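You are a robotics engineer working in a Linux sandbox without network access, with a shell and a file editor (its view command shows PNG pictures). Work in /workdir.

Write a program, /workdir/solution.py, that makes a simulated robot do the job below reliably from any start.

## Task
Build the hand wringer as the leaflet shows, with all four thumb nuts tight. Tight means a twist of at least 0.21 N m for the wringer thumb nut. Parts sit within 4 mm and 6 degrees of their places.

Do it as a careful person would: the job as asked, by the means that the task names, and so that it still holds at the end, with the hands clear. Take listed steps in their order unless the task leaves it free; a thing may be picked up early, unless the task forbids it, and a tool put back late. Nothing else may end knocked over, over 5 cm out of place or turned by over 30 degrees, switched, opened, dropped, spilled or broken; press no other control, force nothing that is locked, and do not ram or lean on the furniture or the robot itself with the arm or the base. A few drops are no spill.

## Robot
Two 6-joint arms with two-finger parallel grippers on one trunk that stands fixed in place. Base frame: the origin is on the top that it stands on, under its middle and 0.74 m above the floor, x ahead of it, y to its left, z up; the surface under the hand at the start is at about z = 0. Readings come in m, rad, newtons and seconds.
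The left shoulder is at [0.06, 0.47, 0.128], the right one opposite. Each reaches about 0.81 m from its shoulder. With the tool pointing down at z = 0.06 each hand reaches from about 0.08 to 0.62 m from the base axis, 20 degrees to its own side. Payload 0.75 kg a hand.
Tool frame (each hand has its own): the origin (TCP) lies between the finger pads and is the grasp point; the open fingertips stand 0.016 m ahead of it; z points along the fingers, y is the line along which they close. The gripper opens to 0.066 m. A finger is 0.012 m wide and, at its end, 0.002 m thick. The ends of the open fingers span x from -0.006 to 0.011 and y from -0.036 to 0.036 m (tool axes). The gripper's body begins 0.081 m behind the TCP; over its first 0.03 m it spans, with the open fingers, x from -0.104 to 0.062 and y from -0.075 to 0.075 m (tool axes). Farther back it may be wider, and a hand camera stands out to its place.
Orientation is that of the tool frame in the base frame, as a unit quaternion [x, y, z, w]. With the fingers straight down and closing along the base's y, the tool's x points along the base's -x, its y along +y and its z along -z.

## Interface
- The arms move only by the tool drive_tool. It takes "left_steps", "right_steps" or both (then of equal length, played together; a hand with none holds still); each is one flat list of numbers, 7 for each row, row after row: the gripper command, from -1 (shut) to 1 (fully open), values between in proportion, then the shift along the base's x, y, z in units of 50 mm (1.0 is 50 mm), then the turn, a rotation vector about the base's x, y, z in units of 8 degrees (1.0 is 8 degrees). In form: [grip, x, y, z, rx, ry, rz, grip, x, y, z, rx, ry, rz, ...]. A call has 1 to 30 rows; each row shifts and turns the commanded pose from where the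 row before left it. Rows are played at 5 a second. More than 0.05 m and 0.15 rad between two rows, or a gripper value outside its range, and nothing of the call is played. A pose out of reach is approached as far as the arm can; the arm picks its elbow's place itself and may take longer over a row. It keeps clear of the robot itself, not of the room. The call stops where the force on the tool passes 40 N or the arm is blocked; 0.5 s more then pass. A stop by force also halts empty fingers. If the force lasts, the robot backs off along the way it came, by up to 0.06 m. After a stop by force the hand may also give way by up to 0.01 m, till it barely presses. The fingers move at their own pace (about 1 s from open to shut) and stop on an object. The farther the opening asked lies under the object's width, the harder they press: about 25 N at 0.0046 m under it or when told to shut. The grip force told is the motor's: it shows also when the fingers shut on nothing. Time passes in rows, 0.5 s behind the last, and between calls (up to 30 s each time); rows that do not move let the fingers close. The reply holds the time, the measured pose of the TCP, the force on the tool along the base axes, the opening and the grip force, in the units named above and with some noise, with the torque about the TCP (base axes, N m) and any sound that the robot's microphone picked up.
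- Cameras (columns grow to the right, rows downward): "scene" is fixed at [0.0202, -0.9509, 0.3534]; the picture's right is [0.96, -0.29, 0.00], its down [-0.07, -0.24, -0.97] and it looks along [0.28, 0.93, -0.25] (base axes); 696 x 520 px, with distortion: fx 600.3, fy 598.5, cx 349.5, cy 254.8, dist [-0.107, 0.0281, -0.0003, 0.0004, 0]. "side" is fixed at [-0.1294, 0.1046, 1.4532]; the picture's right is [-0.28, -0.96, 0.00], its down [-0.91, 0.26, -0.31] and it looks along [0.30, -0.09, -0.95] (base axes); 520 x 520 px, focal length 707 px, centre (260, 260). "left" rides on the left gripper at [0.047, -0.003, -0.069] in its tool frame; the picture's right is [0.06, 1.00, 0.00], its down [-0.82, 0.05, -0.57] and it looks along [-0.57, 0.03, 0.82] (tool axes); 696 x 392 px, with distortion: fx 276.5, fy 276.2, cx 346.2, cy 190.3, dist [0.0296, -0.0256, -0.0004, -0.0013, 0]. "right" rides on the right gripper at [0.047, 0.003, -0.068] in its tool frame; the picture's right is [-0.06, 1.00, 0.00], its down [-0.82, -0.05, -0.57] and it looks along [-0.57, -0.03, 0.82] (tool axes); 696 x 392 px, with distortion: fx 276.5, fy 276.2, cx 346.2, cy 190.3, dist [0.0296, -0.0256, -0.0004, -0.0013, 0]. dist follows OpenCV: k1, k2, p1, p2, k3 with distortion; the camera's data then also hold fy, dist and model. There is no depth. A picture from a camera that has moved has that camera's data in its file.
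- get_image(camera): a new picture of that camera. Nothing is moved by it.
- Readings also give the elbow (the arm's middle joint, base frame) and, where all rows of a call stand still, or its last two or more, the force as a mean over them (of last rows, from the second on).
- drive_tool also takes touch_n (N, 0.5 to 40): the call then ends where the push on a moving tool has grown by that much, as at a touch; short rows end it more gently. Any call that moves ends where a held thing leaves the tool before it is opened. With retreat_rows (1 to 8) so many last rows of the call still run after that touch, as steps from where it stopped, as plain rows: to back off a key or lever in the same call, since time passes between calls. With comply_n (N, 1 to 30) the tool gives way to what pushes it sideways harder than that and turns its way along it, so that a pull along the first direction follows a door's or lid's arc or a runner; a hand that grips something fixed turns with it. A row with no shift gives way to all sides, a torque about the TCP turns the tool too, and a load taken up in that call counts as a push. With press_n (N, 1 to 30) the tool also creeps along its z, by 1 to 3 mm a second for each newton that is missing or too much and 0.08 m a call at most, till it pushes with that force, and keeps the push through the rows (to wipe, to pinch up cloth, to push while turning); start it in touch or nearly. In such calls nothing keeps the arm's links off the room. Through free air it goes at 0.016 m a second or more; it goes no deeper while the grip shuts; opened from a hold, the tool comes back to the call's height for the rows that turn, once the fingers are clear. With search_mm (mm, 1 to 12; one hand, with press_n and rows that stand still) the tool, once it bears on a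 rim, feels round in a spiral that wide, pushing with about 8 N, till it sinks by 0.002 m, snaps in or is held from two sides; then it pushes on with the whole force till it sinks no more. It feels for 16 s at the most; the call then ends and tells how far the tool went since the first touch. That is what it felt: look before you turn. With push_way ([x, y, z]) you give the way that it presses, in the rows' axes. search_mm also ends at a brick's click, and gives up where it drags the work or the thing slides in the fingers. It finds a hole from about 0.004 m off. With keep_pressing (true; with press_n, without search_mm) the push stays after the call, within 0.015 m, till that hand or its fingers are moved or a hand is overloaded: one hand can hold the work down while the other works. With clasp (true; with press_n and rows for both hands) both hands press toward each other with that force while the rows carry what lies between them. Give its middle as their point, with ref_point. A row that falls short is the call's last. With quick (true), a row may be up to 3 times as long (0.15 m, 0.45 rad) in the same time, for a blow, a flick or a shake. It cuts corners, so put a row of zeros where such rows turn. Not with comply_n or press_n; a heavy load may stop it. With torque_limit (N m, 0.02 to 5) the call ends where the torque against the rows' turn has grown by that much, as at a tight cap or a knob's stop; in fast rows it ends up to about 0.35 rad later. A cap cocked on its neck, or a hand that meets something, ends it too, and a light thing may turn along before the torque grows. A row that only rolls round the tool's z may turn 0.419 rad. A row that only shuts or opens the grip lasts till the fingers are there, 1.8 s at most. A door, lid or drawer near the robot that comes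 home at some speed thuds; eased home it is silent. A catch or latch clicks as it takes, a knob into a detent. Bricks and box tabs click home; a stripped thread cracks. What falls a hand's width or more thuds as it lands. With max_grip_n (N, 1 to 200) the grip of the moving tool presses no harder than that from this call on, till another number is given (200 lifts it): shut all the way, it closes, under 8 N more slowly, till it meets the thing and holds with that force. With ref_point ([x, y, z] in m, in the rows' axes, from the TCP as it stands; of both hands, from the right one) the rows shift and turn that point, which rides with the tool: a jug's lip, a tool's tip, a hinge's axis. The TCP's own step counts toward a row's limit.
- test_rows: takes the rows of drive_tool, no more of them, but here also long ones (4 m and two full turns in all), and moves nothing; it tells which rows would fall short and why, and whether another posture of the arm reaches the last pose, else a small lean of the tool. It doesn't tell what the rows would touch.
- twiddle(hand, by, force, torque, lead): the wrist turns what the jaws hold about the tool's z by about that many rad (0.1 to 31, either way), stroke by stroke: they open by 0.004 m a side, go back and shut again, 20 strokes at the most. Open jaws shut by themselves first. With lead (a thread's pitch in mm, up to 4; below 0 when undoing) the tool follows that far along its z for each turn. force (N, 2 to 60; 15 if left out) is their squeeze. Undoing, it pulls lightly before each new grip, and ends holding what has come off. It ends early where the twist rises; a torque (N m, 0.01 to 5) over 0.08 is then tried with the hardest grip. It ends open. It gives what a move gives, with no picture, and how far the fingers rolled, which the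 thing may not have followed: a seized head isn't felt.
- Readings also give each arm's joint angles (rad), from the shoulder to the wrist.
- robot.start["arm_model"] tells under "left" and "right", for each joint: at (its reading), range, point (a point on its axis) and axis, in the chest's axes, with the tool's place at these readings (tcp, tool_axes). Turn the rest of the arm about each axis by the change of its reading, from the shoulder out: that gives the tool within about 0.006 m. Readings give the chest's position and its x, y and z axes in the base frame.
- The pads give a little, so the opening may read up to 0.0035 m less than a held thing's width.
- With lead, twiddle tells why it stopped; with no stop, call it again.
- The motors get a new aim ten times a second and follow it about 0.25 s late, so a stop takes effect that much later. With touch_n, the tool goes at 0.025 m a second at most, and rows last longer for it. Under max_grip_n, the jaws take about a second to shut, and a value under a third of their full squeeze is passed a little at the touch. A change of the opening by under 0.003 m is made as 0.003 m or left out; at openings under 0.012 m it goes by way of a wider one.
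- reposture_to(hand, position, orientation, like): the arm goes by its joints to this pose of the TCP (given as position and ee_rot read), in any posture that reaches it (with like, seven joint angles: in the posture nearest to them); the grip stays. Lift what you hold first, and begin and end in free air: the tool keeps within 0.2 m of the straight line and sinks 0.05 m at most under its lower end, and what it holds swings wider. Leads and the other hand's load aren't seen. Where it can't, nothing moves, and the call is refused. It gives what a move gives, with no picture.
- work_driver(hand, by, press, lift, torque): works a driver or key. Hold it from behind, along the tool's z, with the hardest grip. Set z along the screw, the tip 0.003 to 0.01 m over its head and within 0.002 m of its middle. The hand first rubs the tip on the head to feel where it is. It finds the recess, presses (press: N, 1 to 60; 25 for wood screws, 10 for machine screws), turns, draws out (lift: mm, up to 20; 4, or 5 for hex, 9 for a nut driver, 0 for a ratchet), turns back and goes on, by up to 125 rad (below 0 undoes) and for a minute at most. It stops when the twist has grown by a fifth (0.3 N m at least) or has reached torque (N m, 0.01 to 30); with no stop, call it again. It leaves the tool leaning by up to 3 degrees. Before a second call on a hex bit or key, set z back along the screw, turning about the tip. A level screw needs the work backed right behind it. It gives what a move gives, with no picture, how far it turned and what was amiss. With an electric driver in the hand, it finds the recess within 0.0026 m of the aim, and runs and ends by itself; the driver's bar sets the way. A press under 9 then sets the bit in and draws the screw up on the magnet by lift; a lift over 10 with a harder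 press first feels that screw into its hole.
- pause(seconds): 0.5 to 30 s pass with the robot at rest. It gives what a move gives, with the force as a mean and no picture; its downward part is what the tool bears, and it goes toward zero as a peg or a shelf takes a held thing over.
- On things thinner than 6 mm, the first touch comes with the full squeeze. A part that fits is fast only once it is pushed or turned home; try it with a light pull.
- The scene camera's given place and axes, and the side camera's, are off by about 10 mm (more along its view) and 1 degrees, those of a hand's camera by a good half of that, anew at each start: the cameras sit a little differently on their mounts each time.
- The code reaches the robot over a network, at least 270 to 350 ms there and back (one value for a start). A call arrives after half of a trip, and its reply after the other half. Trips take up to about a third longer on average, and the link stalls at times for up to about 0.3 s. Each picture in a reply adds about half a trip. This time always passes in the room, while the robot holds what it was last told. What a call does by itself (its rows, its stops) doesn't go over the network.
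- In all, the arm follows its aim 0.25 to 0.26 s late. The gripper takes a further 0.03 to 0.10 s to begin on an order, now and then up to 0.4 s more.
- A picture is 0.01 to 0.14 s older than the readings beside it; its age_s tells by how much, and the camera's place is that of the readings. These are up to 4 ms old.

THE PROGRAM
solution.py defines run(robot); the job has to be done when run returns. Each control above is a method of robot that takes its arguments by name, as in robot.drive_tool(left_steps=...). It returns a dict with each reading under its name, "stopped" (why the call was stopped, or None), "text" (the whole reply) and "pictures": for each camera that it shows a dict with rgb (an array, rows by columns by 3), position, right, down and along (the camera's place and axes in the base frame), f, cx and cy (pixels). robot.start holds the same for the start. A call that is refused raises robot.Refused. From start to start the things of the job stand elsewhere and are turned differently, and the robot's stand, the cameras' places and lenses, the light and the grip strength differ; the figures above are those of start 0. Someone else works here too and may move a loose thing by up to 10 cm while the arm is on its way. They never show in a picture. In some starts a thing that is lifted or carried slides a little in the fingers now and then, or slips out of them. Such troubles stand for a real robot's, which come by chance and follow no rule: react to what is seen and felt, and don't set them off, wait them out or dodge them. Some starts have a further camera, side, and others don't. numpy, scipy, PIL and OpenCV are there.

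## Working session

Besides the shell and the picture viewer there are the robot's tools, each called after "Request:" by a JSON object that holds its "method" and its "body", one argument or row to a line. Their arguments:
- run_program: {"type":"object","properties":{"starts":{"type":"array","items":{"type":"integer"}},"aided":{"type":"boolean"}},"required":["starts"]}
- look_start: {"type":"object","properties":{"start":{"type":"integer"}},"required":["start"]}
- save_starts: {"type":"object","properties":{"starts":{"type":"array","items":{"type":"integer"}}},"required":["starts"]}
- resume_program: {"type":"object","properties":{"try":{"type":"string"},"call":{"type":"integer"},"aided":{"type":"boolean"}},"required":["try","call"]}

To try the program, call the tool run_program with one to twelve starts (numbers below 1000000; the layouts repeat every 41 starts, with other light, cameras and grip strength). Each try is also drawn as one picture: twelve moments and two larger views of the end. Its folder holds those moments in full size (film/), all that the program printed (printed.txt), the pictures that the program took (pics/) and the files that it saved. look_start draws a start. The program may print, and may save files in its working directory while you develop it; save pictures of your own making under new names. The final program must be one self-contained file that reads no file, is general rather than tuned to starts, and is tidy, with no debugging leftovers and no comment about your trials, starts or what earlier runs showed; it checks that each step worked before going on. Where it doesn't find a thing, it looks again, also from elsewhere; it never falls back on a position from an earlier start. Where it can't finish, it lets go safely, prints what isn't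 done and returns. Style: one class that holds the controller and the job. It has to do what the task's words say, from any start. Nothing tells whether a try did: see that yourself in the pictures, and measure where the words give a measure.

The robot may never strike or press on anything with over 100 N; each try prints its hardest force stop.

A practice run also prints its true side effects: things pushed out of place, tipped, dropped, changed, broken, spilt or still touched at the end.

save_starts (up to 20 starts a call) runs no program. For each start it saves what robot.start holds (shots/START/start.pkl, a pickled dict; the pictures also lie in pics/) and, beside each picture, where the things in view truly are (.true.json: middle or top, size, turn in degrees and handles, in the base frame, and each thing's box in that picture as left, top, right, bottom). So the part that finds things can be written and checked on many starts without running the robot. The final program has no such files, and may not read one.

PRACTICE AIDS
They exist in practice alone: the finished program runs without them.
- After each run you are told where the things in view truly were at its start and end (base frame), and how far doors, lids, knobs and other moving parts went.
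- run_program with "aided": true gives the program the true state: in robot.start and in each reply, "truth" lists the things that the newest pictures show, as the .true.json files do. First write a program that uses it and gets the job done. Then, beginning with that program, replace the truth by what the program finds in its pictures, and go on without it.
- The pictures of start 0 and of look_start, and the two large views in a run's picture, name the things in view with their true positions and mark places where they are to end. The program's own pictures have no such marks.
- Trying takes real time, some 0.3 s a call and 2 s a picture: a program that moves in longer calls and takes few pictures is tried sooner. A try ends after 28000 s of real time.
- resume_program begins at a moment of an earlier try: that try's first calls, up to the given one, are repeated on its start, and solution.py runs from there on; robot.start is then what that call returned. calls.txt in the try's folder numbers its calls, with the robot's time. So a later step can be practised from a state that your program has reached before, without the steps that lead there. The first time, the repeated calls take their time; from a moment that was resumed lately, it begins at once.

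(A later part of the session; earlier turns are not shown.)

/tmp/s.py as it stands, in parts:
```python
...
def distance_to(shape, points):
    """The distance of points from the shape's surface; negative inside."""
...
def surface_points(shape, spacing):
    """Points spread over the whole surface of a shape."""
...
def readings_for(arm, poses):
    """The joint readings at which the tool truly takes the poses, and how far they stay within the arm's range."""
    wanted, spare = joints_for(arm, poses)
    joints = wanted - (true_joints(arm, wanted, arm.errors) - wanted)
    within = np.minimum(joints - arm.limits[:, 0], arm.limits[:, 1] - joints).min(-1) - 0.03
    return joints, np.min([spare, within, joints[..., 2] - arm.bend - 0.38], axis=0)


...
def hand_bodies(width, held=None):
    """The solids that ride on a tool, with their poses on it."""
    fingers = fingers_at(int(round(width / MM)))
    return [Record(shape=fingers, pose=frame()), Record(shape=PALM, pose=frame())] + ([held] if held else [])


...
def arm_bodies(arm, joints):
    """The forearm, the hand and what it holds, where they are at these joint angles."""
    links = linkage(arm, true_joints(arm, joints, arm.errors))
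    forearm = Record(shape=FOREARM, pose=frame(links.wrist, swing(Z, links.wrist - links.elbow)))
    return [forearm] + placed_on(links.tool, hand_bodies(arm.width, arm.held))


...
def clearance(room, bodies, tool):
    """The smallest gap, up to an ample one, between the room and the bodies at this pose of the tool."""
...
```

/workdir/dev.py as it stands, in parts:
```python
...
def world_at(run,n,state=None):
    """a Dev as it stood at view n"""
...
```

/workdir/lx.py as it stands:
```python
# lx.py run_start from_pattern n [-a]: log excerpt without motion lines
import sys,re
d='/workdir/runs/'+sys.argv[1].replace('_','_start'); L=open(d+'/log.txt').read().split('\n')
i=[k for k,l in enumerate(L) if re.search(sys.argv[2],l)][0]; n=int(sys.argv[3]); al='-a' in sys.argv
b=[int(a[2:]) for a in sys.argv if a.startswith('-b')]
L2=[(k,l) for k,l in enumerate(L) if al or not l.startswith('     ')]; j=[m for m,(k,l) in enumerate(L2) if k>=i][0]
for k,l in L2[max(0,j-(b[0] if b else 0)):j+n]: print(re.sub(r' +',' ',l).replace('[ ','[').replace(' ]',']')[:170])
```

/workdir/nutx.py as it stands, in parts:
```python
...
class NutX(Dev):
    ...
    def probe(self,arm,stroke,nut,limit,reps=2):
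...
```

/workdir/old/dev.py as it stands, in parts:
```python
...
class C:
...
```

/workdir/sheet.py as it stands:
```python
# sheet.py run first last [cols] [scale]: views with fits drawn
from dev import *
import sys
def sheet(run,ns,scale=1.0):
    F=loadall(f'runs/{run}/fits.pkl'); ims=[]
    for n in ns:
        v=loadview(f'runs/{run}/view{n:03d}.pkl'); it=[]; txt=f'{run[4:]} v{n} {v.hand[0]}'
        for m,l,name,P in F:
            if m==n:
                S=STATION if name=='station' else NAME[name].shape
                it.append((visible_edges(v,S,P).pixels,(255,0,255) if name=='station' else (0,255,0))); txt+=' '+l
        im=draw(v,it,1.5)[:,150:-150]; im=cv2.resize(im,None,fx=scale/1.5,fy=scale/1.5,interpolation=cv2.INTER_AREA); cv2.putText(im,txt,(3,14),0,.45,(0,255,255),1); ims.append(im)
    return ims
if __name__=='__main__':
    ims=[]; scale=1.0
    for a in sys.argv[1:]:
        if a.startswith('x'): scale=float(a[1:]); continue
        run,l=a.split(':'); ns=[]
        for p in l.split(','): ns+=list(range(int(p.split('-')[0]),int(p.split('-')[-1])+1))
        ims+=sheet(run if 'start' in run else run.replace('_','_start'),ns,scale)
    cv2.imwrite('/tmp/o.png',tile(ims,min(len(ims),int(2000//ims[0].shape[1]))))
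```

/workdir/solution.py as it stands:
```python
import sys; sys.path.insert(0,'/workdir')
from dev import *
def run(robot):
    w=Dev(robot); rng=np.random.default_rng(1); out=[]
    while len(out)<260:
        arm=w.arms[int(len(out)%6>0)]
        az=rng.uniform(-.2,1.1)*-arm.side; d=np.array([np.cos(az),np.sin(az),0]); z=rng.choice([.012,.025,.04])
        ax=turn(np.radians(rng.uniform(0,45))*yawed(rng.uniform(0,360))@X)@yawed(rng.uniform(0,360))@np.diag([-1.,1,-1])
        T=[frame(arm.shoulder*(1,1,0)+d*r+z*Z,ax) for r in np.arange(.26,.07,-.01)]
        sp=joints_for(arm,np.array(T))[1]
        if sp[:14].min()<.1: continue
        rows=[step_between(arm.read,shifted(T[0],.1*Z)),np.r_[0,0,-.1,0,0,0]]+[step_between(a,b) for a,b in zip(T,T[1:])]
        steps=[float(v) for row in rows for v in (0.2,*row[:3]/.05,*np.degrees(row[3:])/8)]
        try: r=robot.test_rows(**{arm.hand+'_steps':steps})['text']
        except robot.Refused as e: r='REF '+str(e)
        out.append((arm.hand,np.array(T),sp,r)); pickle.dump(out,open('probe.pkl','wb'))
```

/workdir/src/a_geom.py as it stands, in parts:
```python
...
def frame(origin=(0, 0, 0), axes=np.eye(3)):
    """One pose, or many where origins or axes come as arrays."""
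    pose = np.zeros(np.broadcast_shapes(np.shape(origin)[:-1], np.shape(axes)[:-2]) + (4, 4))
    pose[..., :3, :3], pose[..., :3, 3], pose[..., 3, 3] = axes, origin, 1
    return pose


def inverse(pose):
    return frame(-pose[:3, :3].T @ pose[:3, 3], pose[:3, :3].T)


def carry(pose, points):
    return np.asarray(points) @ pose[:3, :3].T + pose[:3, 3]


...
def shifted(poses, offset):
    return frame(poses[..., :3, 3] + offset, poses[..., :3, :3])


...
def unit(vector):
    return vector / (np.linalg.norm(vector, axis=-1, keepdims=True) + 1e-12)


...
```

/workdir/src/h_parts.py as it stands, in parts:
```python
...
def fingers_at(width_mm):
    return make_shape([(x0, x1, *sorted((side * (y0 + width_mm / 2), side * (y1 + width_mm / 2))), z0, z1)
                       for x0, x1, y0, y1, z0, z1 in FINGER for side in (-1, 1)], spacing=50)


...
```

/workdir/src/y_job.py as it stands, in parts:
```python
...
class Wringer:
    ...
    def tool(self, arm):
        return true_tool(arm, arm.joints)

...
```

```bash
cd /workdir && cat > w5.py <<'E'
from dev import *
import re,collections
D=pickle.load(open('runs/019_start19/probe.pkl','rb')); print(D[1][3][:700]); C=collections.Counter(); R=[]
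for hand,T,sp,r in D:
    m=re.search(r'row (\d+): ([^;)]*); short by ([\d.]+) m',r)
    C[m.group(2) if m else r[:40]]+=1
    if m and 'body' in m.group(2) and int(m.group(1))>2:
        k=int(m.group(1))-2; s=float(m.group(3)); d=unit(T[0,:3,3]-T[1,:3,3]); R.append((hand,shifted(T[k],d*min(s,.01)),s))
print(C,len(R)); pickle.dump(R,open('/tmp/R.pkl','wb'))
for hand,T,s in R[:25]:
    S=np.array([.06,.47 if hand=='left' else -.47])
    out=[]
    for nm,q in dict(motor=(-104,0,-120),cam=(64,0,-80),railA=(0,76,-90),railB=(0,-76,-90),tip=(0,0,16),mid=(0,0,-90),wrist=(0,0,-200)).items():
        P=carry(T,np.array(q)*MM); out.append('%s %3.0f/%3.0f'%(nm,1e3*np.linalg.norm(P[:2]-S),1e3*P[2]))
    print(hand[0],s,*out)
E
python w5.py
```

```text
right hand would fall short: row 1, 2, 3, 4, 5, 6, 7, 8, 9, 10, 11, 12, 13, 14, 15, 16, 17, 18, 19, 20 (row 1: joint 6 at its end (1 is at the shoulder); short by 0.023 m and 0.349 rad; no clear posture reaches the last pose from here)
Counter({"the arm would meet the robot's body": 240, 'right hand would fall short: row 1, 2, 3': 16, 'left hand would fall short: row 1, 2, 3,': 3, 'right hand would fall short: row 2, 3, 4': 1}) 240
l 0.006 motor 105/168 cam 221/114 railA 135/124 railB 222/135 tip 166/ 24 mid 168/129 wrist 171/239
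r 0.007 motor 247/160 cam 175/106 railA 255/ 92 railB 121/152 tip 152/ 25 mid 187/122 wrist 227/222
r 0.004 motor 117/188 cam 223/ 93 railA 141/121 railB 230/128 tip 151/ 25 mid 175/124 wrist 204/227
r 0.012 motor 104/180 cam 217/ 57 railA 175/112 railB 196/ 88 tip 111/ 12 mid 170/100 wrist 231/191
l 0.009 motor 270/ 85 cam 122/124 railA 142/ 63 railB 219/148 tip 182/ 28 mid 174/105 wrist 196/185
r 0.012 motor 226/167 cam 184/ 43 railA 266/ 71 railB 118/100 tip 191/ -1 mid 192/ 86 wrist 212/176
r 0.011 motor 177/135 cam 210/126 railA 247/101 railB 113/148 tip 157/ 25 mid 178/124 wrist 205/227
r 0.004 motor 210/110 cam 214/110 railA 263/ 75 railB 124/135 tip 159/ 11 mid 193/105 wrist 233/204
r 0.01 motor 235/ 89 cam 187/138 railA 259/ 95 railB 120/135 tip 156/ 27 mid 188/115 wrist 233/206
r 0.004 motor 214/ 84 cam 214/114 railA 263/ 65 railB 127/132 tip 160/ 12 mid 195/ 98 wrist 243/188
l 0.005 motor 248/125 cam 112/ 84 railA 193/143 railB 143/ 48 tip 202/ 12 mid 159/ 95 wrist 134/182
r 0.011 motor 101/112 cam 220/101 railA 217/ 89 railB 135/110 tip 171/ -4 mid 164/100 wrist 160/207
r 0.012 motor  57/153 cam 203/ 97 railA 176/ 98 railB 144/128 tip 128/  9 mid 142/113 wrist 159/220
r 0.006 motor  75/110 cam 231/135 railA 206/100 railB 160/141 tip 201/ 26 mid 169/121 wrist 145/219
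r 0.005 motor 236/175 cam  85/108 railA 138/130 railB 180/127 tip 157/ 24 mid 141/129 wrist 125/237
r 0.007 motor 246/154 cam 160/122 railA 115/138 railB 249/120 tip 165/ 24 mid 179/129 wrist 193/238
l 0.004 motor 117/186 cam 222/ 97 railA 139/125 railB 229/127 tip 151/ 25 mid 174/126 wrist 200/230
r 0.012 motor 163/123 cam 212/ 97 railA 112/102 railB 248/102 tip 181/ -4 mid 177/102 wrist 173/211
r 0.011 motor 250/118 cam  83/116 railA 145/100 railB 179/123 tip 128/ 10 mid 144/112 wrist 165/218
r 0.006 motor 253/149 cam 120/ 79 railA 137/106 railB 219/ 94 tip 178/ -4 mid 166/100 wrist 156/208
r 0.003 motor 186/169 cam 207/ 47 railA 118/ 89 railB 264/ 88 tip 183/ -2 mid 190/ 89 wrist 212/183
r 0.003 motor 203/174 cam 186/ 77 railA 255/109 railB 104/110 tip 184/ 10 mid 180/109 wrist 183/212
l 0.006 motor  62/126 cam 221/111 railA 156/130 railB 190/ 93 tip 168/ 10 mid 157/111 wrist 152/217
r 0.013 motor 174/129 cam 210/ 90 railA 114/117 railB 248/ 83 tip 157/ -4 mid 178/100 wrist 201/207
r 0.011 motor 156/ 66 cam 209/139 railA 110/126 railB 245/ 89 tip 194/ 28 mid 175/108 wrist 184/190
```

```bash
cd /workdir && cat > w6.py <<'E'
from dev import *
R=pickle.load(open('/tmp/R.pkl','rb'))
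# present model's clearance at the boundary
room=Record(points=carry(frame(),surface_points(ROBOT_FEET,6*MM)))
def clear(T,shape): return distance_to(shape,carry(inverse(T),room.points)).min()
c=np.array([(clear(T,PALM),clear(T,fingers_at(40))) for h,T,s in R])*1e3
print(np.percentile(c.min(1),[0,10,25,50,75,90,95,100]).round())
best=[]
for L in (40,50,60,70,80):
 for z0 in (-70,-85,-100,-115,-130):
  for x0 in (-20,0,20):
    d=[]
    for h,T,s in R:
        S=np.array([.06,.47 if h=='left' else -.47]); P=carry(T,np.array([(x0,y,z0) for y in np.linspace(-L,L,9)])*MM); d.append(np.linalg.norm(P[:,:2]-S,axis=1).min()*1e3)
    p=np.percentile(d,[10,30,50,70,90,97,100]); best.append((p[5]-p[1],L,z0,x0,p.round()))
for b in sorted(best,key=lambda b:b[0])[:5]: print(b)
E
python w6.py
```

```text
[-18.  -5.   5.  14.  20.  27.  30.  35.]
(np.float64(28.27358730464846), 40, -70, 0, array([137., 142., 147., 151., 158., 171., 186.]))
(np.float64(30.517521413209295), 50, -70, 0, array([129., 136., 142., 146., 154., 167., 185.]))
(np.float64(31.23872848517894), 40, -85, 0, array([137., 144., 148., 153., 164., 175., 185.]))
(np.float64(34.25878231687503), 60, -70, 0, array([121., 131., 136., 141., 151., 165., 184.]))
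(np.float64(35.13497832664936), 50, -85, 0, array([131., 138., 143., 149., 160., 173., 185.]))
```

```bash
cd /workdir && python lx.py 018_25 'confirm v76' 12 | cut -c1-130; python lx.py 018_25 'aim v69' 10 -a | cut -c1-150; python sheet.py x1.0 018_25:67,68,70,72; python - <<'E'
from dev import *
w,A,v=world_at('018_25',68); room=w.room()
for dz in (0,-.003,-.007):
  T=shifted(v.tool,dz*Z); print([round(1e3*clearance(room,[b],T),1) for b in hand_bodies(A.width)], [round(1e3*clearance(room,[b],T),1) for b in arm_bodies(A,A.joints)[:1]])
print(v.tool.round(3),readings_for(A,v.tool))
for t in v.truth:
    if t['centre'][2]>.03: print(t['name'],t['centre'],t['yaw'],t['tilt'])
E
```

```text
 confirm v76 pressure roller True 0.11 [0. 0. 0.] [0. 0. 0.]
 grip v77l 0.87 share 0.36 [-0.1 -0.2 -1.3] [-0.1 0.5 0.2] T[-4.4 5.4 -0.8] t11
 grip v78l 0.79 share 0.40 [0.1 0.1 5.9] [0.1 -1.1 -0.2] T[-0.5 5.5 -1.3] t3
 aim v78 [0.1 -0.7 0.3] [0. 0.1 -0.1] lean 34 off [-26.1 -20.2 11.3]
 entry [-1.7 0.9 -3.6] [0.1 0.4 0.3]
 grip v79l 0.65 share 0.40 [-0. 0.1 0.2] [-0. 0.4 0.] T[-1.3 4.2 -0.2] t5
 lowered False [0.7 -3. 4.7] [-1.3 -0.8 0.]
 grip v80l 0.69 share 0.41 [-0. 0. 0.2] [-0. -0.1 0.] T[-1.4 5.7 -0.3] t4
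 aim v80 [0.4 -0.9 -0.3] [0. 0.2 -0.] lean 33 off [-25.3 -15.2 20.]
 entry [0.4 1.2 -1.1] [-0. 0.4 0.2]
 grip v81l 0.72 share 0.40 [0. 0. -0.3] [0. -0.3 -0.] T[-2.5 4.4 -0.9] t4
 lowered True [2.8 2. 4.9] [0.3 -0.6 0.]
 aim v69 [0.1 -0.5 -0.1] [-0. 0.1 -0.1] lean 34 off [-25.8 -15.9 19.2]
 l t=598 #242 n4 err [0.1 -0.1 4.1] [-0.6 2. -16.9 2.9 13. -3.] [9.2 -13.3 1.6] w38.6 
 l t=601 #243 n9 err [-0.2 0.2 -1.] [1.4 -0.9 5.4 -6.3 -4.4 4.6] [0.9 -2.4 0.7] w38.6 
 l t=603 #244 n6 err [0.4 0.3 -2.3] [0.5 5.4 -4.1 1.8 4.7 0.8] [-4.7 4.5 -2.7] w38.6 
 l t=606 #245 n6 err [-0.5 -0.2 1.1] [-0.7 -4.6 6. -1.1 -6.1 3.4] [-2. 1.2 -1.4] w38.6 
 l t=608 #246 n6 err [0.5 -0.3 -1.3] [0.5 1.3 2.8 -1.5 -6.4 3.5] [-2.2 2.5 -1.7] w38.6 
 l t=610 #247 n6 err [-0.3 -0.5 0.5] [-0.6 2.9 -8. 0.1 8.5 -6.2] [1. -2. 1.7] w38.6 
 entry [-0.3 -0.5 0.5] [0.1 0.3 0.2]
 l t=615 #248 n21 err [1.4 1.1 6.] [0.8 -10.5 0.8 8.7 0.9 -2.3] [8.6 -12.8 1.2] w38.6 
 l t=617 #249 n2 err [1.3 1.2 8.7] [0.5 -15.3 1.5 9.6 1. -3.5] [3.5 -5.4 12.1] w38.6 
[np.float64(10.9), np.float64(5.8)] [np.float64(-174.8)]
[np.float64(8.5), np.float64(4.1)] [np.float64(-177.8)]
[np.float64(4.8), np.float64(0.8)] [np.float64(-181.8)]
[[-0.155 -0.961  0.227  0.427]
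 [-0.857  0.016 -0.515 -0.051]
 [ 0.492 -0.275 -0.826  0.112]
 [ 0.     0.     0.     1.   ]] (array([-0.913,  0.67 ,  1.073, -0.15 ,  0.87 , -2.246]), np.float64(0.4611462885246162))
drip pan [0.425, -0.051, 0.032] -90.0 0
drive roller [0.423, -0.063, 0.064] -90.0 124
pressure roller [0.425, -0.052, 0.11] 90.0 4
tall bearing block [0.424, 0.048, 0.085] 91.0 0
tall bearing block [0.424, -0.149, 0.09] 90.0 180
```

View /tmp/o.png

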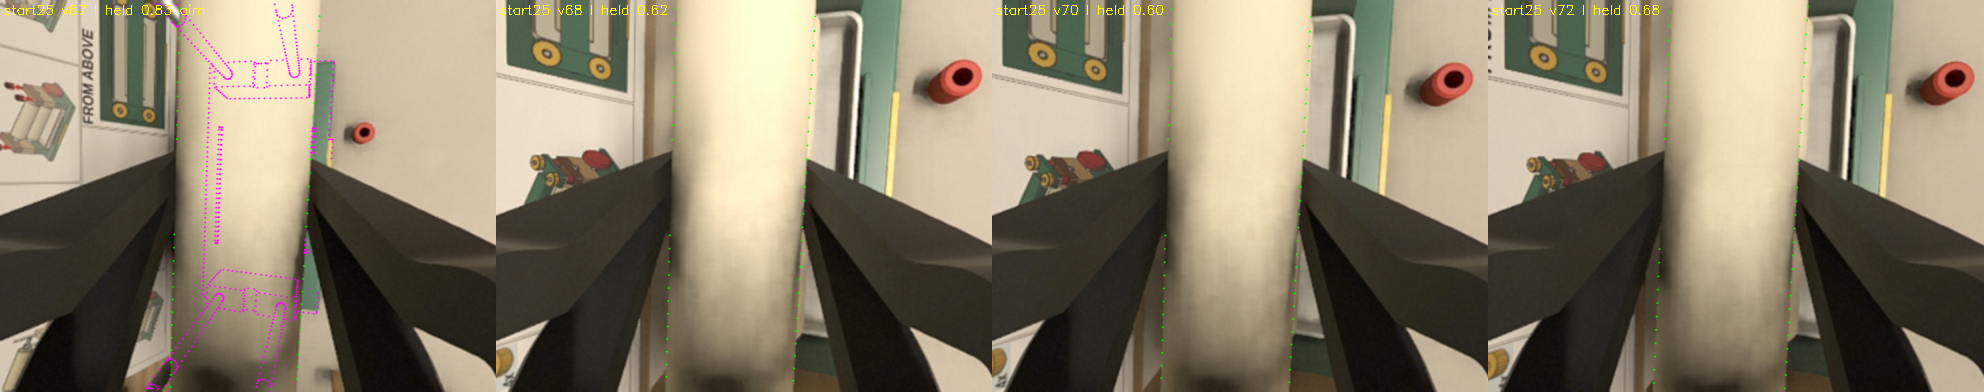

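```bash
cd /workdir && python lx.py 018_25 'STATE drive0' 44 | cut -c1-130 | grep -v examine; python - <<'E'
from dev import *
import glob
for s in (25,13,14,4,7,35,19,18):
    fs=sorted(glob.glob(f'runs/018_start{s}/view*.pkl')); seen={}
    for f in fs[-14:]:
        for t in pickle.load(open(f,'rb'))['truth']:
            if t['centre'][2]>.06: seen[t['name'][:6],t['centre'][1]>.0+[0,.05,-.05][(s in(2,9,21,35))+2*(s in (4,25))]-.03]=(round(t['centre'][2]*1e3),t['tilt'] if 'block' in t['name'] else '')
    print(s,{k[0]+'LR'[not k[1]]:v for k,v in sorted(seen.items())})
E
```

```text
STATE drive0 call 79 t 206 cpu 53
 plan drive roller left cost 2.28 [332.6 232.5 51.] up [-0. -0. 1.] lean 23 w40 cpu 0.1
 confirm v34 drive roller True 0.45 [0. 0. 0.] [0. 0. 0.]
 grip v35l 0.72 share 0.65 [-0.6 -0.4 -1.8] [-0.1 0.6 -0.2] T[-4.8 4.8 -1.1] t12
 grip v36l 0.73 share 0.65 same T[-1.2 6.8 0.6] t56
 aim v36 [-0.6 0.5 -0.8] [0.1 -0. -0.] lean 49 off [-3.3 -1.3 -6.9]
 entry [-0.2 -0.6 -1.6] [-0. -0.1 -0.1]
 grip v37l 0.80 share 0.51 [0. 0. 0.1] [0. -0.2 0.1] T[-1.7 6. 1.2] t57
 lowered True [0.8 0.9 0.4] [0.1 -0.2 -0.1]
 inplace v38 False 0.20 share 0.85 [-0.1 -0.8 -0.1] [0.1 -0. 0.4] T[7.5 6.5 5.8] t56
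NOTE notinplace
 grip v39l 0.70 share 0.65 [-0.7 -0.1 3.6] [-0.1 1.4 -0.3] T[-1.5 10.1 0.7] t57
 aim v39 [-1. 0.5 -1.3] [0. -0.1 0.] lean 50 off [3.2 -0.9 -7.1]
 entry [-0.5 -0.3 -2.5] [0.2 -0. 0.3]
 grip v40l 0.76 share 0.51 [0. -0. -0.1] [0. 0.1 0.1] T[-1.7 8.7 1.1] t57
 lowered True [0. -0.8 1.] [0.1 -0.2 0.1]
 inplace v41 True 0.60 share 0.88 [0.1 -0.2 -1.] [-0.3 0. 0.1] T[-1.5 7.5 -0.2] t124
STATE tall0 call 126 t 327 cpu 56
 plan tall bearing block right cost 5.77 [175.5 -329. 27.2] up [-0.16 -0.16 0.97] lean 26 w20 cpu 1.1
 grip v43r 0.72 share 0.83 [-0.4 -0. -0.4] [-0. -0.1 0.2] T[0.5 4.1 -1.4] t13
 relay to [234.6 -56. 29.3] up [0. 0. 1.] lean 15
 grip v44r 0.75 share 0.83 [0.1 -0. -0.] [0.1 -0.4 0.] T[-1.8 5. -0.8] t0
 plan tall bearing block left cost 2.82 [234.4 -56. 30.4] up [0. 0. 1.] lean 30 w20 cpu 0.8
 grip v47l 0.87 share 0.84 [-0.4 -0.5 -0.7] [0.9 -0.1 -0.] T[-2.5 4.7 1.4] t0
 grip v48l 0.86 share 0.84 [0.1 -0. -0.] [0.1 0.1 -0.1] T[-2.2 8.7 0.8] t0
 aim v48 [-0.1 -0.9 -0.9] [-0. -0.3 -0.2] lean 30 off [13.8 -25.6 2.4]
 entry [0.3 0.1 -1.1] [-0.2 -0. -0.4]
 FEEL [0.4 -0.5 10.] [-0.4 -0.5 -0.1] -> [0.3 0.1 -1.2] [0.1 0. 0.2]
 grip v49l 0.86 share 0.84 [0.2 0.1 0.1] [-0.5 0.4 0.1] T[-2.9 7.3 0.3] t1
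 entered True [0.1 -0.1 -1.3] [0.6 0.5 0.5] calls 3
 FEEL [0.1 0.2 10.] [-0.2 -0.7 0.4] -> [-1.1 0.3 -1.3] [0.3 0.1 0.4]
 grip v50l 0.85 share 0.46 [0. 0. 0.2] [-0. 0.2 -0.] T[-2.5 6.4 1.2] t1
 lowered True [0.7 1.7 0.4] [0.4 0.2 0.9]
 inplace v51 True 0.83 share 0.33 [0.2 -0. 0.2] [-0. 0.1 0.6] T[-1.4 7.1 -0.3] t0
STATE tall1 call 167 t 426 cpu 61
 SETBACK no hand can get at a tall bearing block
NOTE makeroom tall bearing block
 SETBACK no hand can get at a tall bearing block
25 {'drive L': (64, ''), 'pressuL': (105, ''), 'rubberR': (136, ''), 'rubberL': (136, ''), 'short R': (116, 0), 'short L': (116, 0), 'tall bR': (85, 180), 'tall bL': (85, 0), 'wringeR': (171, ''), 'wringeL': (171, '')}
13 {'drive L': (64, ''), 'pressuL': (105, ''), 'rubberR': (136, ''), 'rubberL': (136, ''), 'short R': (116, 0), 'short L': (116, 0), 'tall bR': (85, 0), 'tall bL': (85, 0), 'wringeR': (171, ''), 'wringeL': (171, '')}
14 {'drive L': (64, ''), 'pressuL': (105, ''), 'rubberR': (136, ''), 'rubberL': (136, ''), 'short R': (116, 0), 'short L': (116, 0), 'tall bR': (85, 0), 'tall bL': (85, 0), 'wringeR': (164, ''), 'wringeL': (163, '')}
4 {'drive L': (64, ''), 'pressuL': (105, ''), 'rubberR': (136, ''), 'rubberL': (136, ''), 'short R': (116, 0), 'short L': (116, 0), 'tall bR': (85, 0), 'tall bL': (85, 0), 'wringeR': (171, ''), 'wringeL': (171, '')}
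7 {'drive L': (64, ''), 'pressuL': (105, ''), 'rubberR': (136, ''), 'rubberL': (136, ''), 'short R': (116, 0), 'short L': (116, 0), 'tall bR': (85, 0), 'tall bL': (85, 0), 'wringeR': (171, ''), 'wringeL': (171, '')}
35 {'drive L': (64, ''), 'pressuL': (105, ''), 'rubberR': (136, ''), 'rubberL': (136, ''), 'short R': (116, 0), 'short L': (116, 0), 'tall bR': (85, 0), 'tall bL': (85, 0), 'wringeR': (171, ''), 'wringeL': (171, '')}
19 {'drive L': (64, ''), 'pressuL': (105, ''), 'rubberR': (136, ''), 'rubberL': (136, ''), 'short R': (116, 0), 'short L': (116, 0), 'tall bR': (85, 0), 'tall bL': (85, 0), 'wringeR': (171, ''), 'wringeL': (171, '')}
18 {'drive L': (64, ''), 'pressuL': (105, ''), 'rubberL': (136, ''), 'short R': (116, 0), 'short L': (116, 0), 'tall bR': (85, 180), 'tall bL': (85, 0)}
```

```bash
cd /workdir; wc -l src/*; cat build.sh; cat /tmp/sol_dev.py; cat ed.py
```

```text
    87 src/a_geom.py
   139 src/b_shape.py
   167 src/c_pic.py
    70 src/d_arm.py
    42 src/e_fingers.py
    69 src/f_calib.py
    62 src/g_search.py
   147 src/h_parts.py
   102 src/i_room.py
   196 src/j_plan.py
   205 src/k_find.py
   753 src/y_job.py
  2039 total
#!/bin/bash
cd /workdir && cat src/[a-y]_*.py > ${1:-solution.py}
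import sys; sys.path.insert(0,'/workdir')
from dev import *
def run(robot):
    try:
        w=Dev(robot); n=start_no(robot); w.until=2700 if n in (9,14,2) else 2100
        if n not in (9,14,2): w.tighten_nuts=lambda: w.save('nuts')
        w.build(); w.save('end')
    except Exception: log(traceback.format_exc())
def sub(f,a,b,n=1):
    f=f if '/' in f or f.endswith('dev.py') else [g for g in __import__('glob').glob('/workdir/src/%s_*.py'%f)][0]
    s=open(f).read(); assert a in s,(f,a[:80]); open(f,'w').write(s.replace(a,b,n))
def swap(f,start,end,new):
    """replaces from `start` up to (not including) `end`"""
    f=f if '/' in f or f.endswith('dev.py') else [g for g in __import__('glob').glob('/workdir/src/%s_*.py'%f)][0]
    s=open(f).read(); i=s.index(start); j=s.index(end,i+len(start)) if end else len(s); open(f,'w').write(s[:i]+new+s[j:])
```

```bash
cd /workdir; sed -n 1,400p src/y_job.py
```

```text
# ---------------------------------------------------------------- the job

FRICTION = np.array([5, 2, 7, 2.3, 2, 4.5]) * 1e-3
LOAD_FRICTION = np.array([0, 1.7, 0, 0, 0, 0]) * 1e-3
SAG = np.array([0, 3, 3, 12, 12, 0]) * 1e-3
FREE_PACE, CARRY_PACE, NEAR_PACE, TOUCH_PACE = 36 * MM, 24 * MM, 10 * MM, 3 * MM
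SURVEY_SPOTS = [(-0.14, 0.29), (0.02, 0.29), (-0.2, 0.08), (-0.14, 0.42), (-0.24, -0.08), (-0.1, -0.12), (0.03, -0.25), (-0.11, -0.28),
                (-0.25, -0.25), (-0.2, -0.42), (-0.06, -0.45), (0.07, -0.42)]
SEARCH_ORDER = (DRIVE_ROLLER, PRESSURE_ROLLER, YOKE, PAN, BUFFER, NUT, SHORT_BLOCK, TALL_BLOCK)
RELAY_COST, LEAST_SUPPORT = 2.5, 0.25
AIM_OFFSETS = np.array([(0, 0, 0), (1, 1, 0), (-1, -1, 0), (1, -1, 0), (-1, 1, 0)]) * 1.4 * MM
FREE_RUN, LAST_RUN = 28.0, 18.0
SNUG_TORQUE, TIGHT_TORQUE, FIRM_TORQUE = 0.2, 0.22, 0.33


class Replay:
    def __init__(self, source):
        self.source, self.seen = source, []

    def __iter__(self):
        yield from list(self.seen)
        for each in self.source:
            self.seen.append(each)
            yield each


class Setback(Exception):
    """A step did not work out and has to be done again."""


class Stopped(Setback):
    """A move ended before its goal."""


class Twisted(Stopped):
    """A turn ended because the torque against it had grown as far as allowed."""


class OutOfReach(Setback):
    """There is no grasp that takes a part nearer to its place."""


class Wringer:
    def __init__(self, robot):
        self.robot = robot
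        self.arms = [make_arm(robot.start, hand) for hand in ('left', 'right')]
        self.station, self.base, self.parts, self.last_seen = None, None, [], {}
        self.may_have_shifted = False
        self.read(robot.start)
        for arm in self.arms:
            arm.window = make_view(robot.start['pictures'][arm.hand])
            arm.window.stated, arm.window.reading = arm.window.pose, arm.read
            arm.stated = inverse(arm.read) @ arm.window.stated
            self.set_mount(arm, arm.stated.copy())
            arm.errors, arm.drag, arm.held, arm.opening = np.zeros(18), np.zeros(6), None, FULL_OPENING
            arm.mat = np.array([0.1, 0.2, 5.0])
            arm.command, arm.is_unsure = self.command_for(arm, arm.joints), True
            arm.home = joints_for(arm, frame((0.26, 0.43 * arm.side, 0.3), np.diag([-1.0, 1, -1])))[0]

    # ------------------------------------------------------------ driving the arms

    def read(self, reply):
        for arm in self.arms:
            arm.read = frame(arm.bias + reply[arm.hand + '_position'], Rotation.from_quat(reply[arm.hand + '_ee_rot']).as_matrix())
            arm.joints, arm.width = joints_for(arm, arm.read)[0], reply[arm.hand + '_width']
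        return reply

    @staticmethod
    def command_for(arm, joints):
        """The pose to command so that the soft joints come to rest at these angles, given the way they last moved."""
        torques = gravity_torques(arm, joints, arm.held.part.kind.mass if arm.held else 0)
        return linkage(arm, joints + arm.drag * (FRICTION + LOAD_FRICTION * abs(torques)) - SAG * torques).tool

    def drive(self, arm, rows, **options):
        grip = 2 * min(arm.opening / FULL_OPENING, 1) - 1
        steps = [float(value) for row in rows for value in (grip, *row[:3] / 0.05, *np.degrees(row[3:]) / 8)]
        try:
            return self.read(self.robot.drive_tool(**{arm.hand + '_steps': steps}, **options))
        except self.robot.Refused as refusal:
            return {'stopped': f'refused ({refusal})'}

    def follow(self, arm, path, trust=0.5, opening=None, **options):
        """Drives along joint angles, a row each, after bringing the fingers to an opening if one is given.

        What is then missing corrects the belief about the commanded pose, by the share trust."""
        rows, aims, before = [], [], arm.joints
        if opening is not None:
            arm.opening, rows, aims = opening, [np.zeros(6)], [arm.command]
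        for joints in path:
            arm.drag, before = np.clip(arm.drag + (joints - before) / 0.002, -1, 1), joints
            aim = self.command_for(arm, joints)
            step = step_between(arm.command, aim)
            count = int(max(np.linalg.norm(step[:3]) / 0.048, np.linalg.norm(step[3:]) / 0.148)) + 1
            rows += [step / count] * count
            aims += [nudged(arm.command, step * (k + 1) / count) for k in range(count)]
            arm.command = aim
        rows, aims = rows + [np.zeros(6)], aims + [arm.command]
        for first in range(0, len(rows), 30):
            stop = self.drive(arm, rows[first:first + 30], **options)['stopped']
            if not stop and gap_between(arm.read, aims[first:first + 30][-1])[0] > 0.045:
                stop = 'it fell short of its way'
            if stop and 'torque grew' in stop:
                arm.command, arm.is_unsure = arm.read, True
                raise Twisted(stop)
            if stop:
                arm.command, arm.is_unsure = self.command_for(arm, arm.joints), True
                self.may_have_shifted = True
                raise Stopped(f'the {arm.hand} arm was stopped: {stop}')
        if trust:
            missing = step_between(arm.command, self.command_for(arm, arm.joints))
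            arm.command, arm.is_unsure = nudged(arm.command, missing * (1 if arm.is_unsure else trust)), False

    def tool(self, arm):
        return true_tool(arm, arm.joints)

    def glide(self, arm, poses, pace=NEAR_PACE, trust=0.5, **options):
        """Moves the tool along straight lines through one or more poses."""
        corners = [self.tool(arm), *np.reshape(poses, (-1, 4, 4))]
        path, spare = readings_for(arm, np.concatenate([line_between(a, b, pace) for a, b in zip(corners, corners[1:])]))
        if spare.min() < -0.15 or abs(np.diff(np.r_[[arm.joints], path], axis=0)).max() > 0.8:
            raise Setback(f'a straight way is out of the {arm.hand} arm\'s reach')
        self.follow(arm, path, trust, **options)

    def settle(self, arm, pose, run_up, tolerance=0.5 * MM):
        """Brings the tool exactly to a pose: by the same short run of all joints, till friction is allowed for."""
        target = readings_for(arm, pose)[0]
        run = target - readings_for(arm, shifted(pose, run_up))[0]
        start = target - np.where(run < 0, -1, 1) * np.maximum(abs(run), 0.007)
        for _ in range(4):
            self.follow(arm, [*joint_line(arm, arm.joints, start, NEAR_PACE), start,
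                              *joint_line(arm, start, target, 5 * MM)], trust=0.9)
            missing = step_between(self.tool(arm), pose)
            if np.linalg.norm(missing[:2]) < tolerance and np.linalg.norm(missing[2:] * (1, 0.2, 0.2, 0.2)) < 2 * MM:
                break

    def things(self, *left_out):
        """All that is known to stand on the table."""
        things = [Record(shape=ROBOT_FEET, pose=frame())]
        if self.station is None:
            return things + [Record(shape=UNSEEN_CLUTTER, pose=frame())]
        things += [Record(shape=STATION, pose=self.base), Record(shape=FIXTURES, pose=self.station),
                   Record(shape=LEAFLET, pose=self.station @ LEAFLET_POSE)]
        left_out += tuple(arm.held.part for arm in self.arms if arm.held)
        return things + [each for each in self.parts if all(each is not other for other in left_out)]

    def room(self, *extra):
        """What the hands have to keep clear of."""
        return make_room([*self.things(), Record(shape=WALLS, pose=frame()), *extra],
                         frame() if self.station is None else self.station)

    def other(self, arm):
        return self.arms[arm is self.arms[0]]

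    def travel(self, arm, goals):
        """Moves through free air to the first of some sets of joint angles that there is a way to."""
        room = self.room(*arm_bodies(self.other(arm), self.other(arm).joints))
        for margin, goal in product((AMPLE, 6 * MM), goals):
            route = find_route(room, arm, hand_bodies(max(arm.width, arm.opening), arm.held), arm.joints, goal, margin)
            if route is not None:
                path = [arm.joints] + [joints for start, end in zip([arm.joints] + route, route)
                                       for joints in joint_line(arm, start, end, CARRY_PACE if arm.held else FREE_PACE)]
                easing = [path[-1] + share * (path[-2:][0] - path[-1]) for share in (0.45, 0.15, 0)]
                return self.follow(arm, path[1:-1] + easing)
        raise Setback(f'there is no free way for the {arm.hand} arm')

    def travel_to(self, arm, pose):
        self.travel(arm, [readings_for(arm, pose)[0]])

    def make_way_for(self, arm):
        other = self.other(arm)
        if abs(other.joints - other.home)[:3].max() > 0.1:
            self.travel(other, [other.home])

    def set_opening(self, arm, opening, **options):
        arm.opening = opening
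        self.drive(arm, [np.zeros(6)] * 2, **options)

    # ------------------------------------------------------------ looking

    def snap(self, arm):
        view = make_view(self.robot.get_image(camera=arm.hand)['pictures'][arm.hand])
        view.arm, view.stated, view.reading, view.width = arm, view.pose, arm.read, arm.width
        arm.joints = self.located(view).joints
        return view

    @staticmethod
    def located(view):
        """The view, with its camera where the arm's calibration puts it and without the fingers."""
        view.joints = joints_for(view.arm, view.stated @ inverse(view.arm.stated))[0]
        tool = true_tool(view.arm, view.joints)
        view.pose = tool @ camera_mount(view.arm, view.arm.errors)
        mask_fingers(view, tool, view.width)
        return view

    @staticmethod
    def set_mount(arm, mount):
        """Notes where the camera sits on the tool, and with that its window between the open fingers."""
        arm.mount = arm.window.pose = mount
        mask_fingers(arm.window, frame(), FULL_OPENING)

    def look_at(self, arm, points, distance, direction=-Z):
        room, bodies = self.room(), hand_bodies(FULL_OPENING)
        self.travel(arm, islice((joints for joints in viewpoints(arm, points, distance, np.array(direction, float))
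                                 if clearance(room, bodies, true_tool(arm, joints)) >= AMPLE), 3))
        if arm.opening < FULL_OPENING:
            self.set_opening(arm, FULL_OPENING)
        return self.snap(arm)

    def find_station(self):
        arm = self.arms[1]
        self.make_way_for(arm)
        for x, y in product((0.4, 0.28), (0, -0.15, 0.15)):
            view = self.look_at(arm, patch_around((x, y, 0.05), 0.12), 0.36, (0, 0.5, -1))
            pose, score = search_station(view, frame((x, y, MAT_TOP)), 0.2)
            if score > 0.6:
                return pose
        raise Setback('the base of the wringer is nowhere to be seen')

    def calibrate_hands(self):
        """Finds the station, and from it how the hands and their cameras truly lie."""
        station, views = self.find_station(), []
        for arm in self.arms[::-1]:
            self.make_way_for(arm)
            own = [self.look_at(arm, carry(station, STATION.corners), distance, (ahead, -across * arm.side, -1))
                   for distance, ahead, across in ((0.28, 0, 0.4), (0.28, 0.7, 0.2), (0.42, 0.7, 1.1), (0.4, -0.1, 1.3),
                                                   (0.26, 0, 0.9))]
            arm.stated[:3, 3], arm.bias = find_bias([arm.window, *own])
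            self.set_mount(arm, find_camera_mount(own, arm.stated, FULL_OPENING))
            views += own
        fits = [fit_station(view, search_station(self.located(view), station, 0.04)[0]) for view in views]
        for _ in range(3):
            best = {arm.hand: max(fit.support for view, fit in zip(views, fits) if view.arm is arm) for arm in self.arms}
            sightings = [make_sighting(view.arm, view, fit) for view, fit in zip(views, fits)
                         if fit.support > 0.85 * best[view.arm.hand]]
            station = calibrate(self.arms, sightings, station)
            fits = [fit_station(self.located(view), station) for view in views]
        self.station = self.base = station
        for arm in self.arms:
            arm.mat = mat_tints([view for view in views if view.arm is arm], station)
        self.last_seen = {kind.name: carry(station, kind.usual) for kind in LEAFLET_ORDER if kind.usual}

    def locate_base(self):
        """Looks whether the wringer's base, which stands loose on the mat, has been shifted with all that is on it."""
        arm = max(self.arms, key=lambda each: abs(each.joints - each.home)[:3].max())
        self.make_way_for(arm)
        view = self.look_at(arm, carry(self.base, STATION.corners), 0.3, (0.5, -0.4 * arm.side, -1))
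        stayed = fit_pose(view, STATION, self.base, firmness(2, 0.25), self.fitted(), 5)
        moved = fit_station(view, search_station(view, self.base, 0.04)[0], self.fitted())
        level = frame((*moved.pose[:2, 3], MAT_TOP), yawed(heading(moved.pose[:, 0])))
        moved = fit_pose(view, STATION, level, firmness((8, 8, 1), (0.2, 0.2, 3)), self.fitted(), 8)
        level = frame((*moved.pose[:2, 3], MAT_TOP), yawed(heading(moved.pose[:, 0])))
        shift, turned = gap_between(self.base, level)
        if moved.support > stayed.support - 0.02 and (shift > 2.5 * MM or turned > 1):
            for part in self.fitted():
                part.pose = level @ inverse(self.base) @ part.pose
            self.base = level

    # ------------------------------------------------------------ keeping track of the loose parts

    def loose(self, kind):
        return [part for part in self.parts if part.kind is kind and not part.is_fitted]

    def fitted(self):
        return [part for part in self.parts if part.is_fitted]

    def missing(self, kind):
        return len(kind.places) - sum(part.kind is kind for part in self.parts)

    def forget(self, part):
        self.parts = [each for each in self.parts if each is not part]
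        self.last_seen[part.kind.name] = grounded(self.station, part.shape, part.pose)[:3, 3]

    def examine(self, view, part, reach):
        """Finds a loose part again within reach of where it was; forgets it if it is not there."""
        things = self.things(part)
        covers = covers_of(view, things, part.pose, radius_of(part.shape))
        fit = fit_lying(view, part.kind, self.station, part.pose, covers, 8)
        if reach or fit.rating < SURE:
            rival = search_part(view, part.kind, self.station, part.pose[:3, 3], reach or 0.01, things)
            is_other = any(overlap(part.shape, rival.pose, each.pose) for each in self.loose(part.kind) if each is not part)
            fit = rival if rival.rating > fit.rating + 0.04 and not is_other else fit
        if fit.rating < DOUBTFUL - 0.05:
            self.forget(part)
            return False
        part.pose = aligned(part.kind, fit.pose, part.pose)
        return True

    def confirm(self, view, part):
        """Whether a view that shows only some of a large part bears out its pose."""
        covers = covers_of(view, self.things(part), part.pose, radius_of(part.shape))
        fit = fit_pose(view, part.shape, part.pose, firmness(1.5, 0.5), covers, 8)
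        return fit.support > LEAST_SUPPORT + 0.08 and gap_between(fit.pose, part.pose)[0] < 4 * MM

    def check_parts(self, view, besides=None):
        """Brings up to date those loose parts that a view shows well."""
        for part in self.parts:
            distance = np.linalg.norm(part.pose[:3, 3] - view.pose[:3, 3])
            if not part.is_fitted and part is not besides and distance < 0.3:
                covers = covers_of(view, self.things(part), part.pose, radius_of(part.shape))
                if visible_edges(view, part.shape, part.pose, covers).share > 0.9:
                    self.examine(view, part, 0)

    def survey(self, kinds):
        """Looks over the table, first where parts were last seen, till all parts of these kinds are known."""
        views = []
        for offset in ((0, 0), (-0.06, 0.07), (0.05, -0.06), (-0.06, -0.07)):
            spots = list(carry(self.station, [(x + offset[0], y + offset[1], 0.01) for x, y in SURVEY_SPOTS]))
            while spots:
                wanted = [kind for kind in SEARCH_ORDER if self.missing(kind) and any(kind is each for each in kinds)]
                if not wanted:
                    return
                near = self.last_seen.get(wanted[0].name, spots[0])
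                spots.sort(key=lambda spot: np.linalg.norm(spot - near) + 0.3 * (spot[1] * near[1] < 0))
                batch, spots = spots[:4], spots[4:]
                for spot in sorted(batch, key=lambda spot: -spot[1]):
                    arm = self.arms[int(spot[1] < self.station[1, 3])]
                    self.make_way_for(arm)
                    views = views[-7:] + [self.look_at(arm, patch_around(spot, 0.1), 0.29)]
                    if any(offset):
                        self.check_parts(views[-1])
                for kind in SEARCH_ORDER:
                    self.collect(views[-6:], kind)

    def collect(self, views, kind):
        """Adds the missing parts of a kind that the views show; a doubtful one gets a close look first."""
        if self.missing(kind):
            for fit in hunt(views, kind, self.station, self.things(), self.missing(kind), self.last_seen.get(kind.name)):
                part = Record(kind=kind, shape=kind.shape, pose=fit.pose, is_fitted=False, is_tight=False, leeway=0)
                self.parts.append(part)
                if fit.rating < SURE:
                    self.examine(self.look_closely(part), part, 0.015)

    def look_closely(self, part, arm=None):
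        arm = arm or self.arms[int(part.pose[1, 3] < self.station[1, 3])]
        self.make_way_for(arm)
        return self.look_at(arm, carry(part.pose, part.shape.corners), 0.13 + radius_of(part.shape), (0.3, -0.2 * arm.side, -1))

    # ------------------------------------------------------------ moving the parts

    def goals_for(self, kind, place):
        """The part's place, then poses on the mat that lead to it in one and in two more moves."""
        room = self.room()
        goal = make_goal(self.base @ place @ kind.symmetries, kind.way_in @ self.base[:3, :3].T, lean=50, is_final=True)
        for _ in range(4):
            if len(goal.poses):
                yield goal
                goal = relay_goal(self.arms, room, kind, self.station, goal)

    def choose(self, parts, goals):
        """The best way to bring one of some parts to the nearest goal that any of them can get to."""
        room, best = self.room(), Record(cost=np.inf)
        for moves, goal in enumerate(goals):
            for part, arm in product(parts, self.arms):
                plan = plan_transfer(arm, room, part, goal)
                plan.cost += RELAY_COST * moves
                best = min(best, plan, key=lambda each: each.cost)
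            if best.cost < RELAY_COST * (moves + 2):
                break
        return best

    def pick(self, plan):
        arm, part, kind = plan.arm, plan.part, plan.part.kind
        self.make_way_for(arm)
        before = part.pose
        if kind.is_large and not self.examine(self.look_closely(part, arm), part, 0.02):
            raise Setback(f'the {kind.name} is no longer where it was')
        arm.opening = min(plan.width + 2 * PICK_GAP, FULL_OPENING)
        self.travel_to(arm, backed_off(part.pose @ plan.grasp, PICK_BACK))
        view = self.snap(arm)
        if not (self.confirm(view, part) if kind.is_large else self.examine(view, part, 0.02)):
            raise Setback(f'the {kind.name} is no longer where it was')
        self.check_parts(view, part)
        tool, (shift, turned) = part.pose @ plan.grasp, gap_between(before, part.pose)
        if shift > 12 * MM or turned > 15 or crowding(self.room(), tool, arm.opening, [], PICK_BACK / 2, part.leeway + MM) == np.inf:
            raise Setback(f'the {kind.name} lies otherwise than it seemed')
        self.settle(arm, backed_off(tool, 12 * MM), -14 * MM * tool[:3, 2], 1 * MM)
        self.glide(arm, tool, 4 * MM, trust=0)
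        self.grip(arm, part, inverse(plan.grasp), plan.width)
        self.glide(arm, shifted(self.tool(arm), LIFT * Z))
        self.check_grip(arm)

    def grip(self, arm, part, meant, width):
        """Shuts the fingers on a part. They centre it and square it up; otherwise it stays as it lay."""
        self.set_opening(arm, 0, max_grip_n=part.kind.squeeze)
        lying = step_between(meant, inverse(self.tool(arm)) @ part.pose)
        arm.held = Record(part=part, shape=part.shape, pose=nudged(meant, lying * (1, 0, 1, 0, 1, 0)), taken_at=self.tool(arm))
        if not -5 * MM < arm.width - width < 3 * MM:
            raise Setback(f'the fingers did not close on the {part.kind.name} as they should')

    def check_grip(self, arm):
        """Measures how the part sits in the fingers; gives the view."""
        held, kind, view = arm.held, arm.held.part.kind, self.snap(arm)
        fit = fit_held(view, kind, self.tool(arm), held.pose, [Record(shape=STATION, pose=self.base)])
        if fit.support < LEAST_SUPPORT or arm.width < 1 * MM:
            raise Setback(f'the {kind.name} is not in the fingers as it should be')
        held.pose = aligned(kind, inverse(self.tool(arm)) @ fit.pose, held.pose)
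        return view

    def deliver(self, arm, goals):
        """Brings the held part to the nearest goal that its grip allows; tells whether that was its place."""
```

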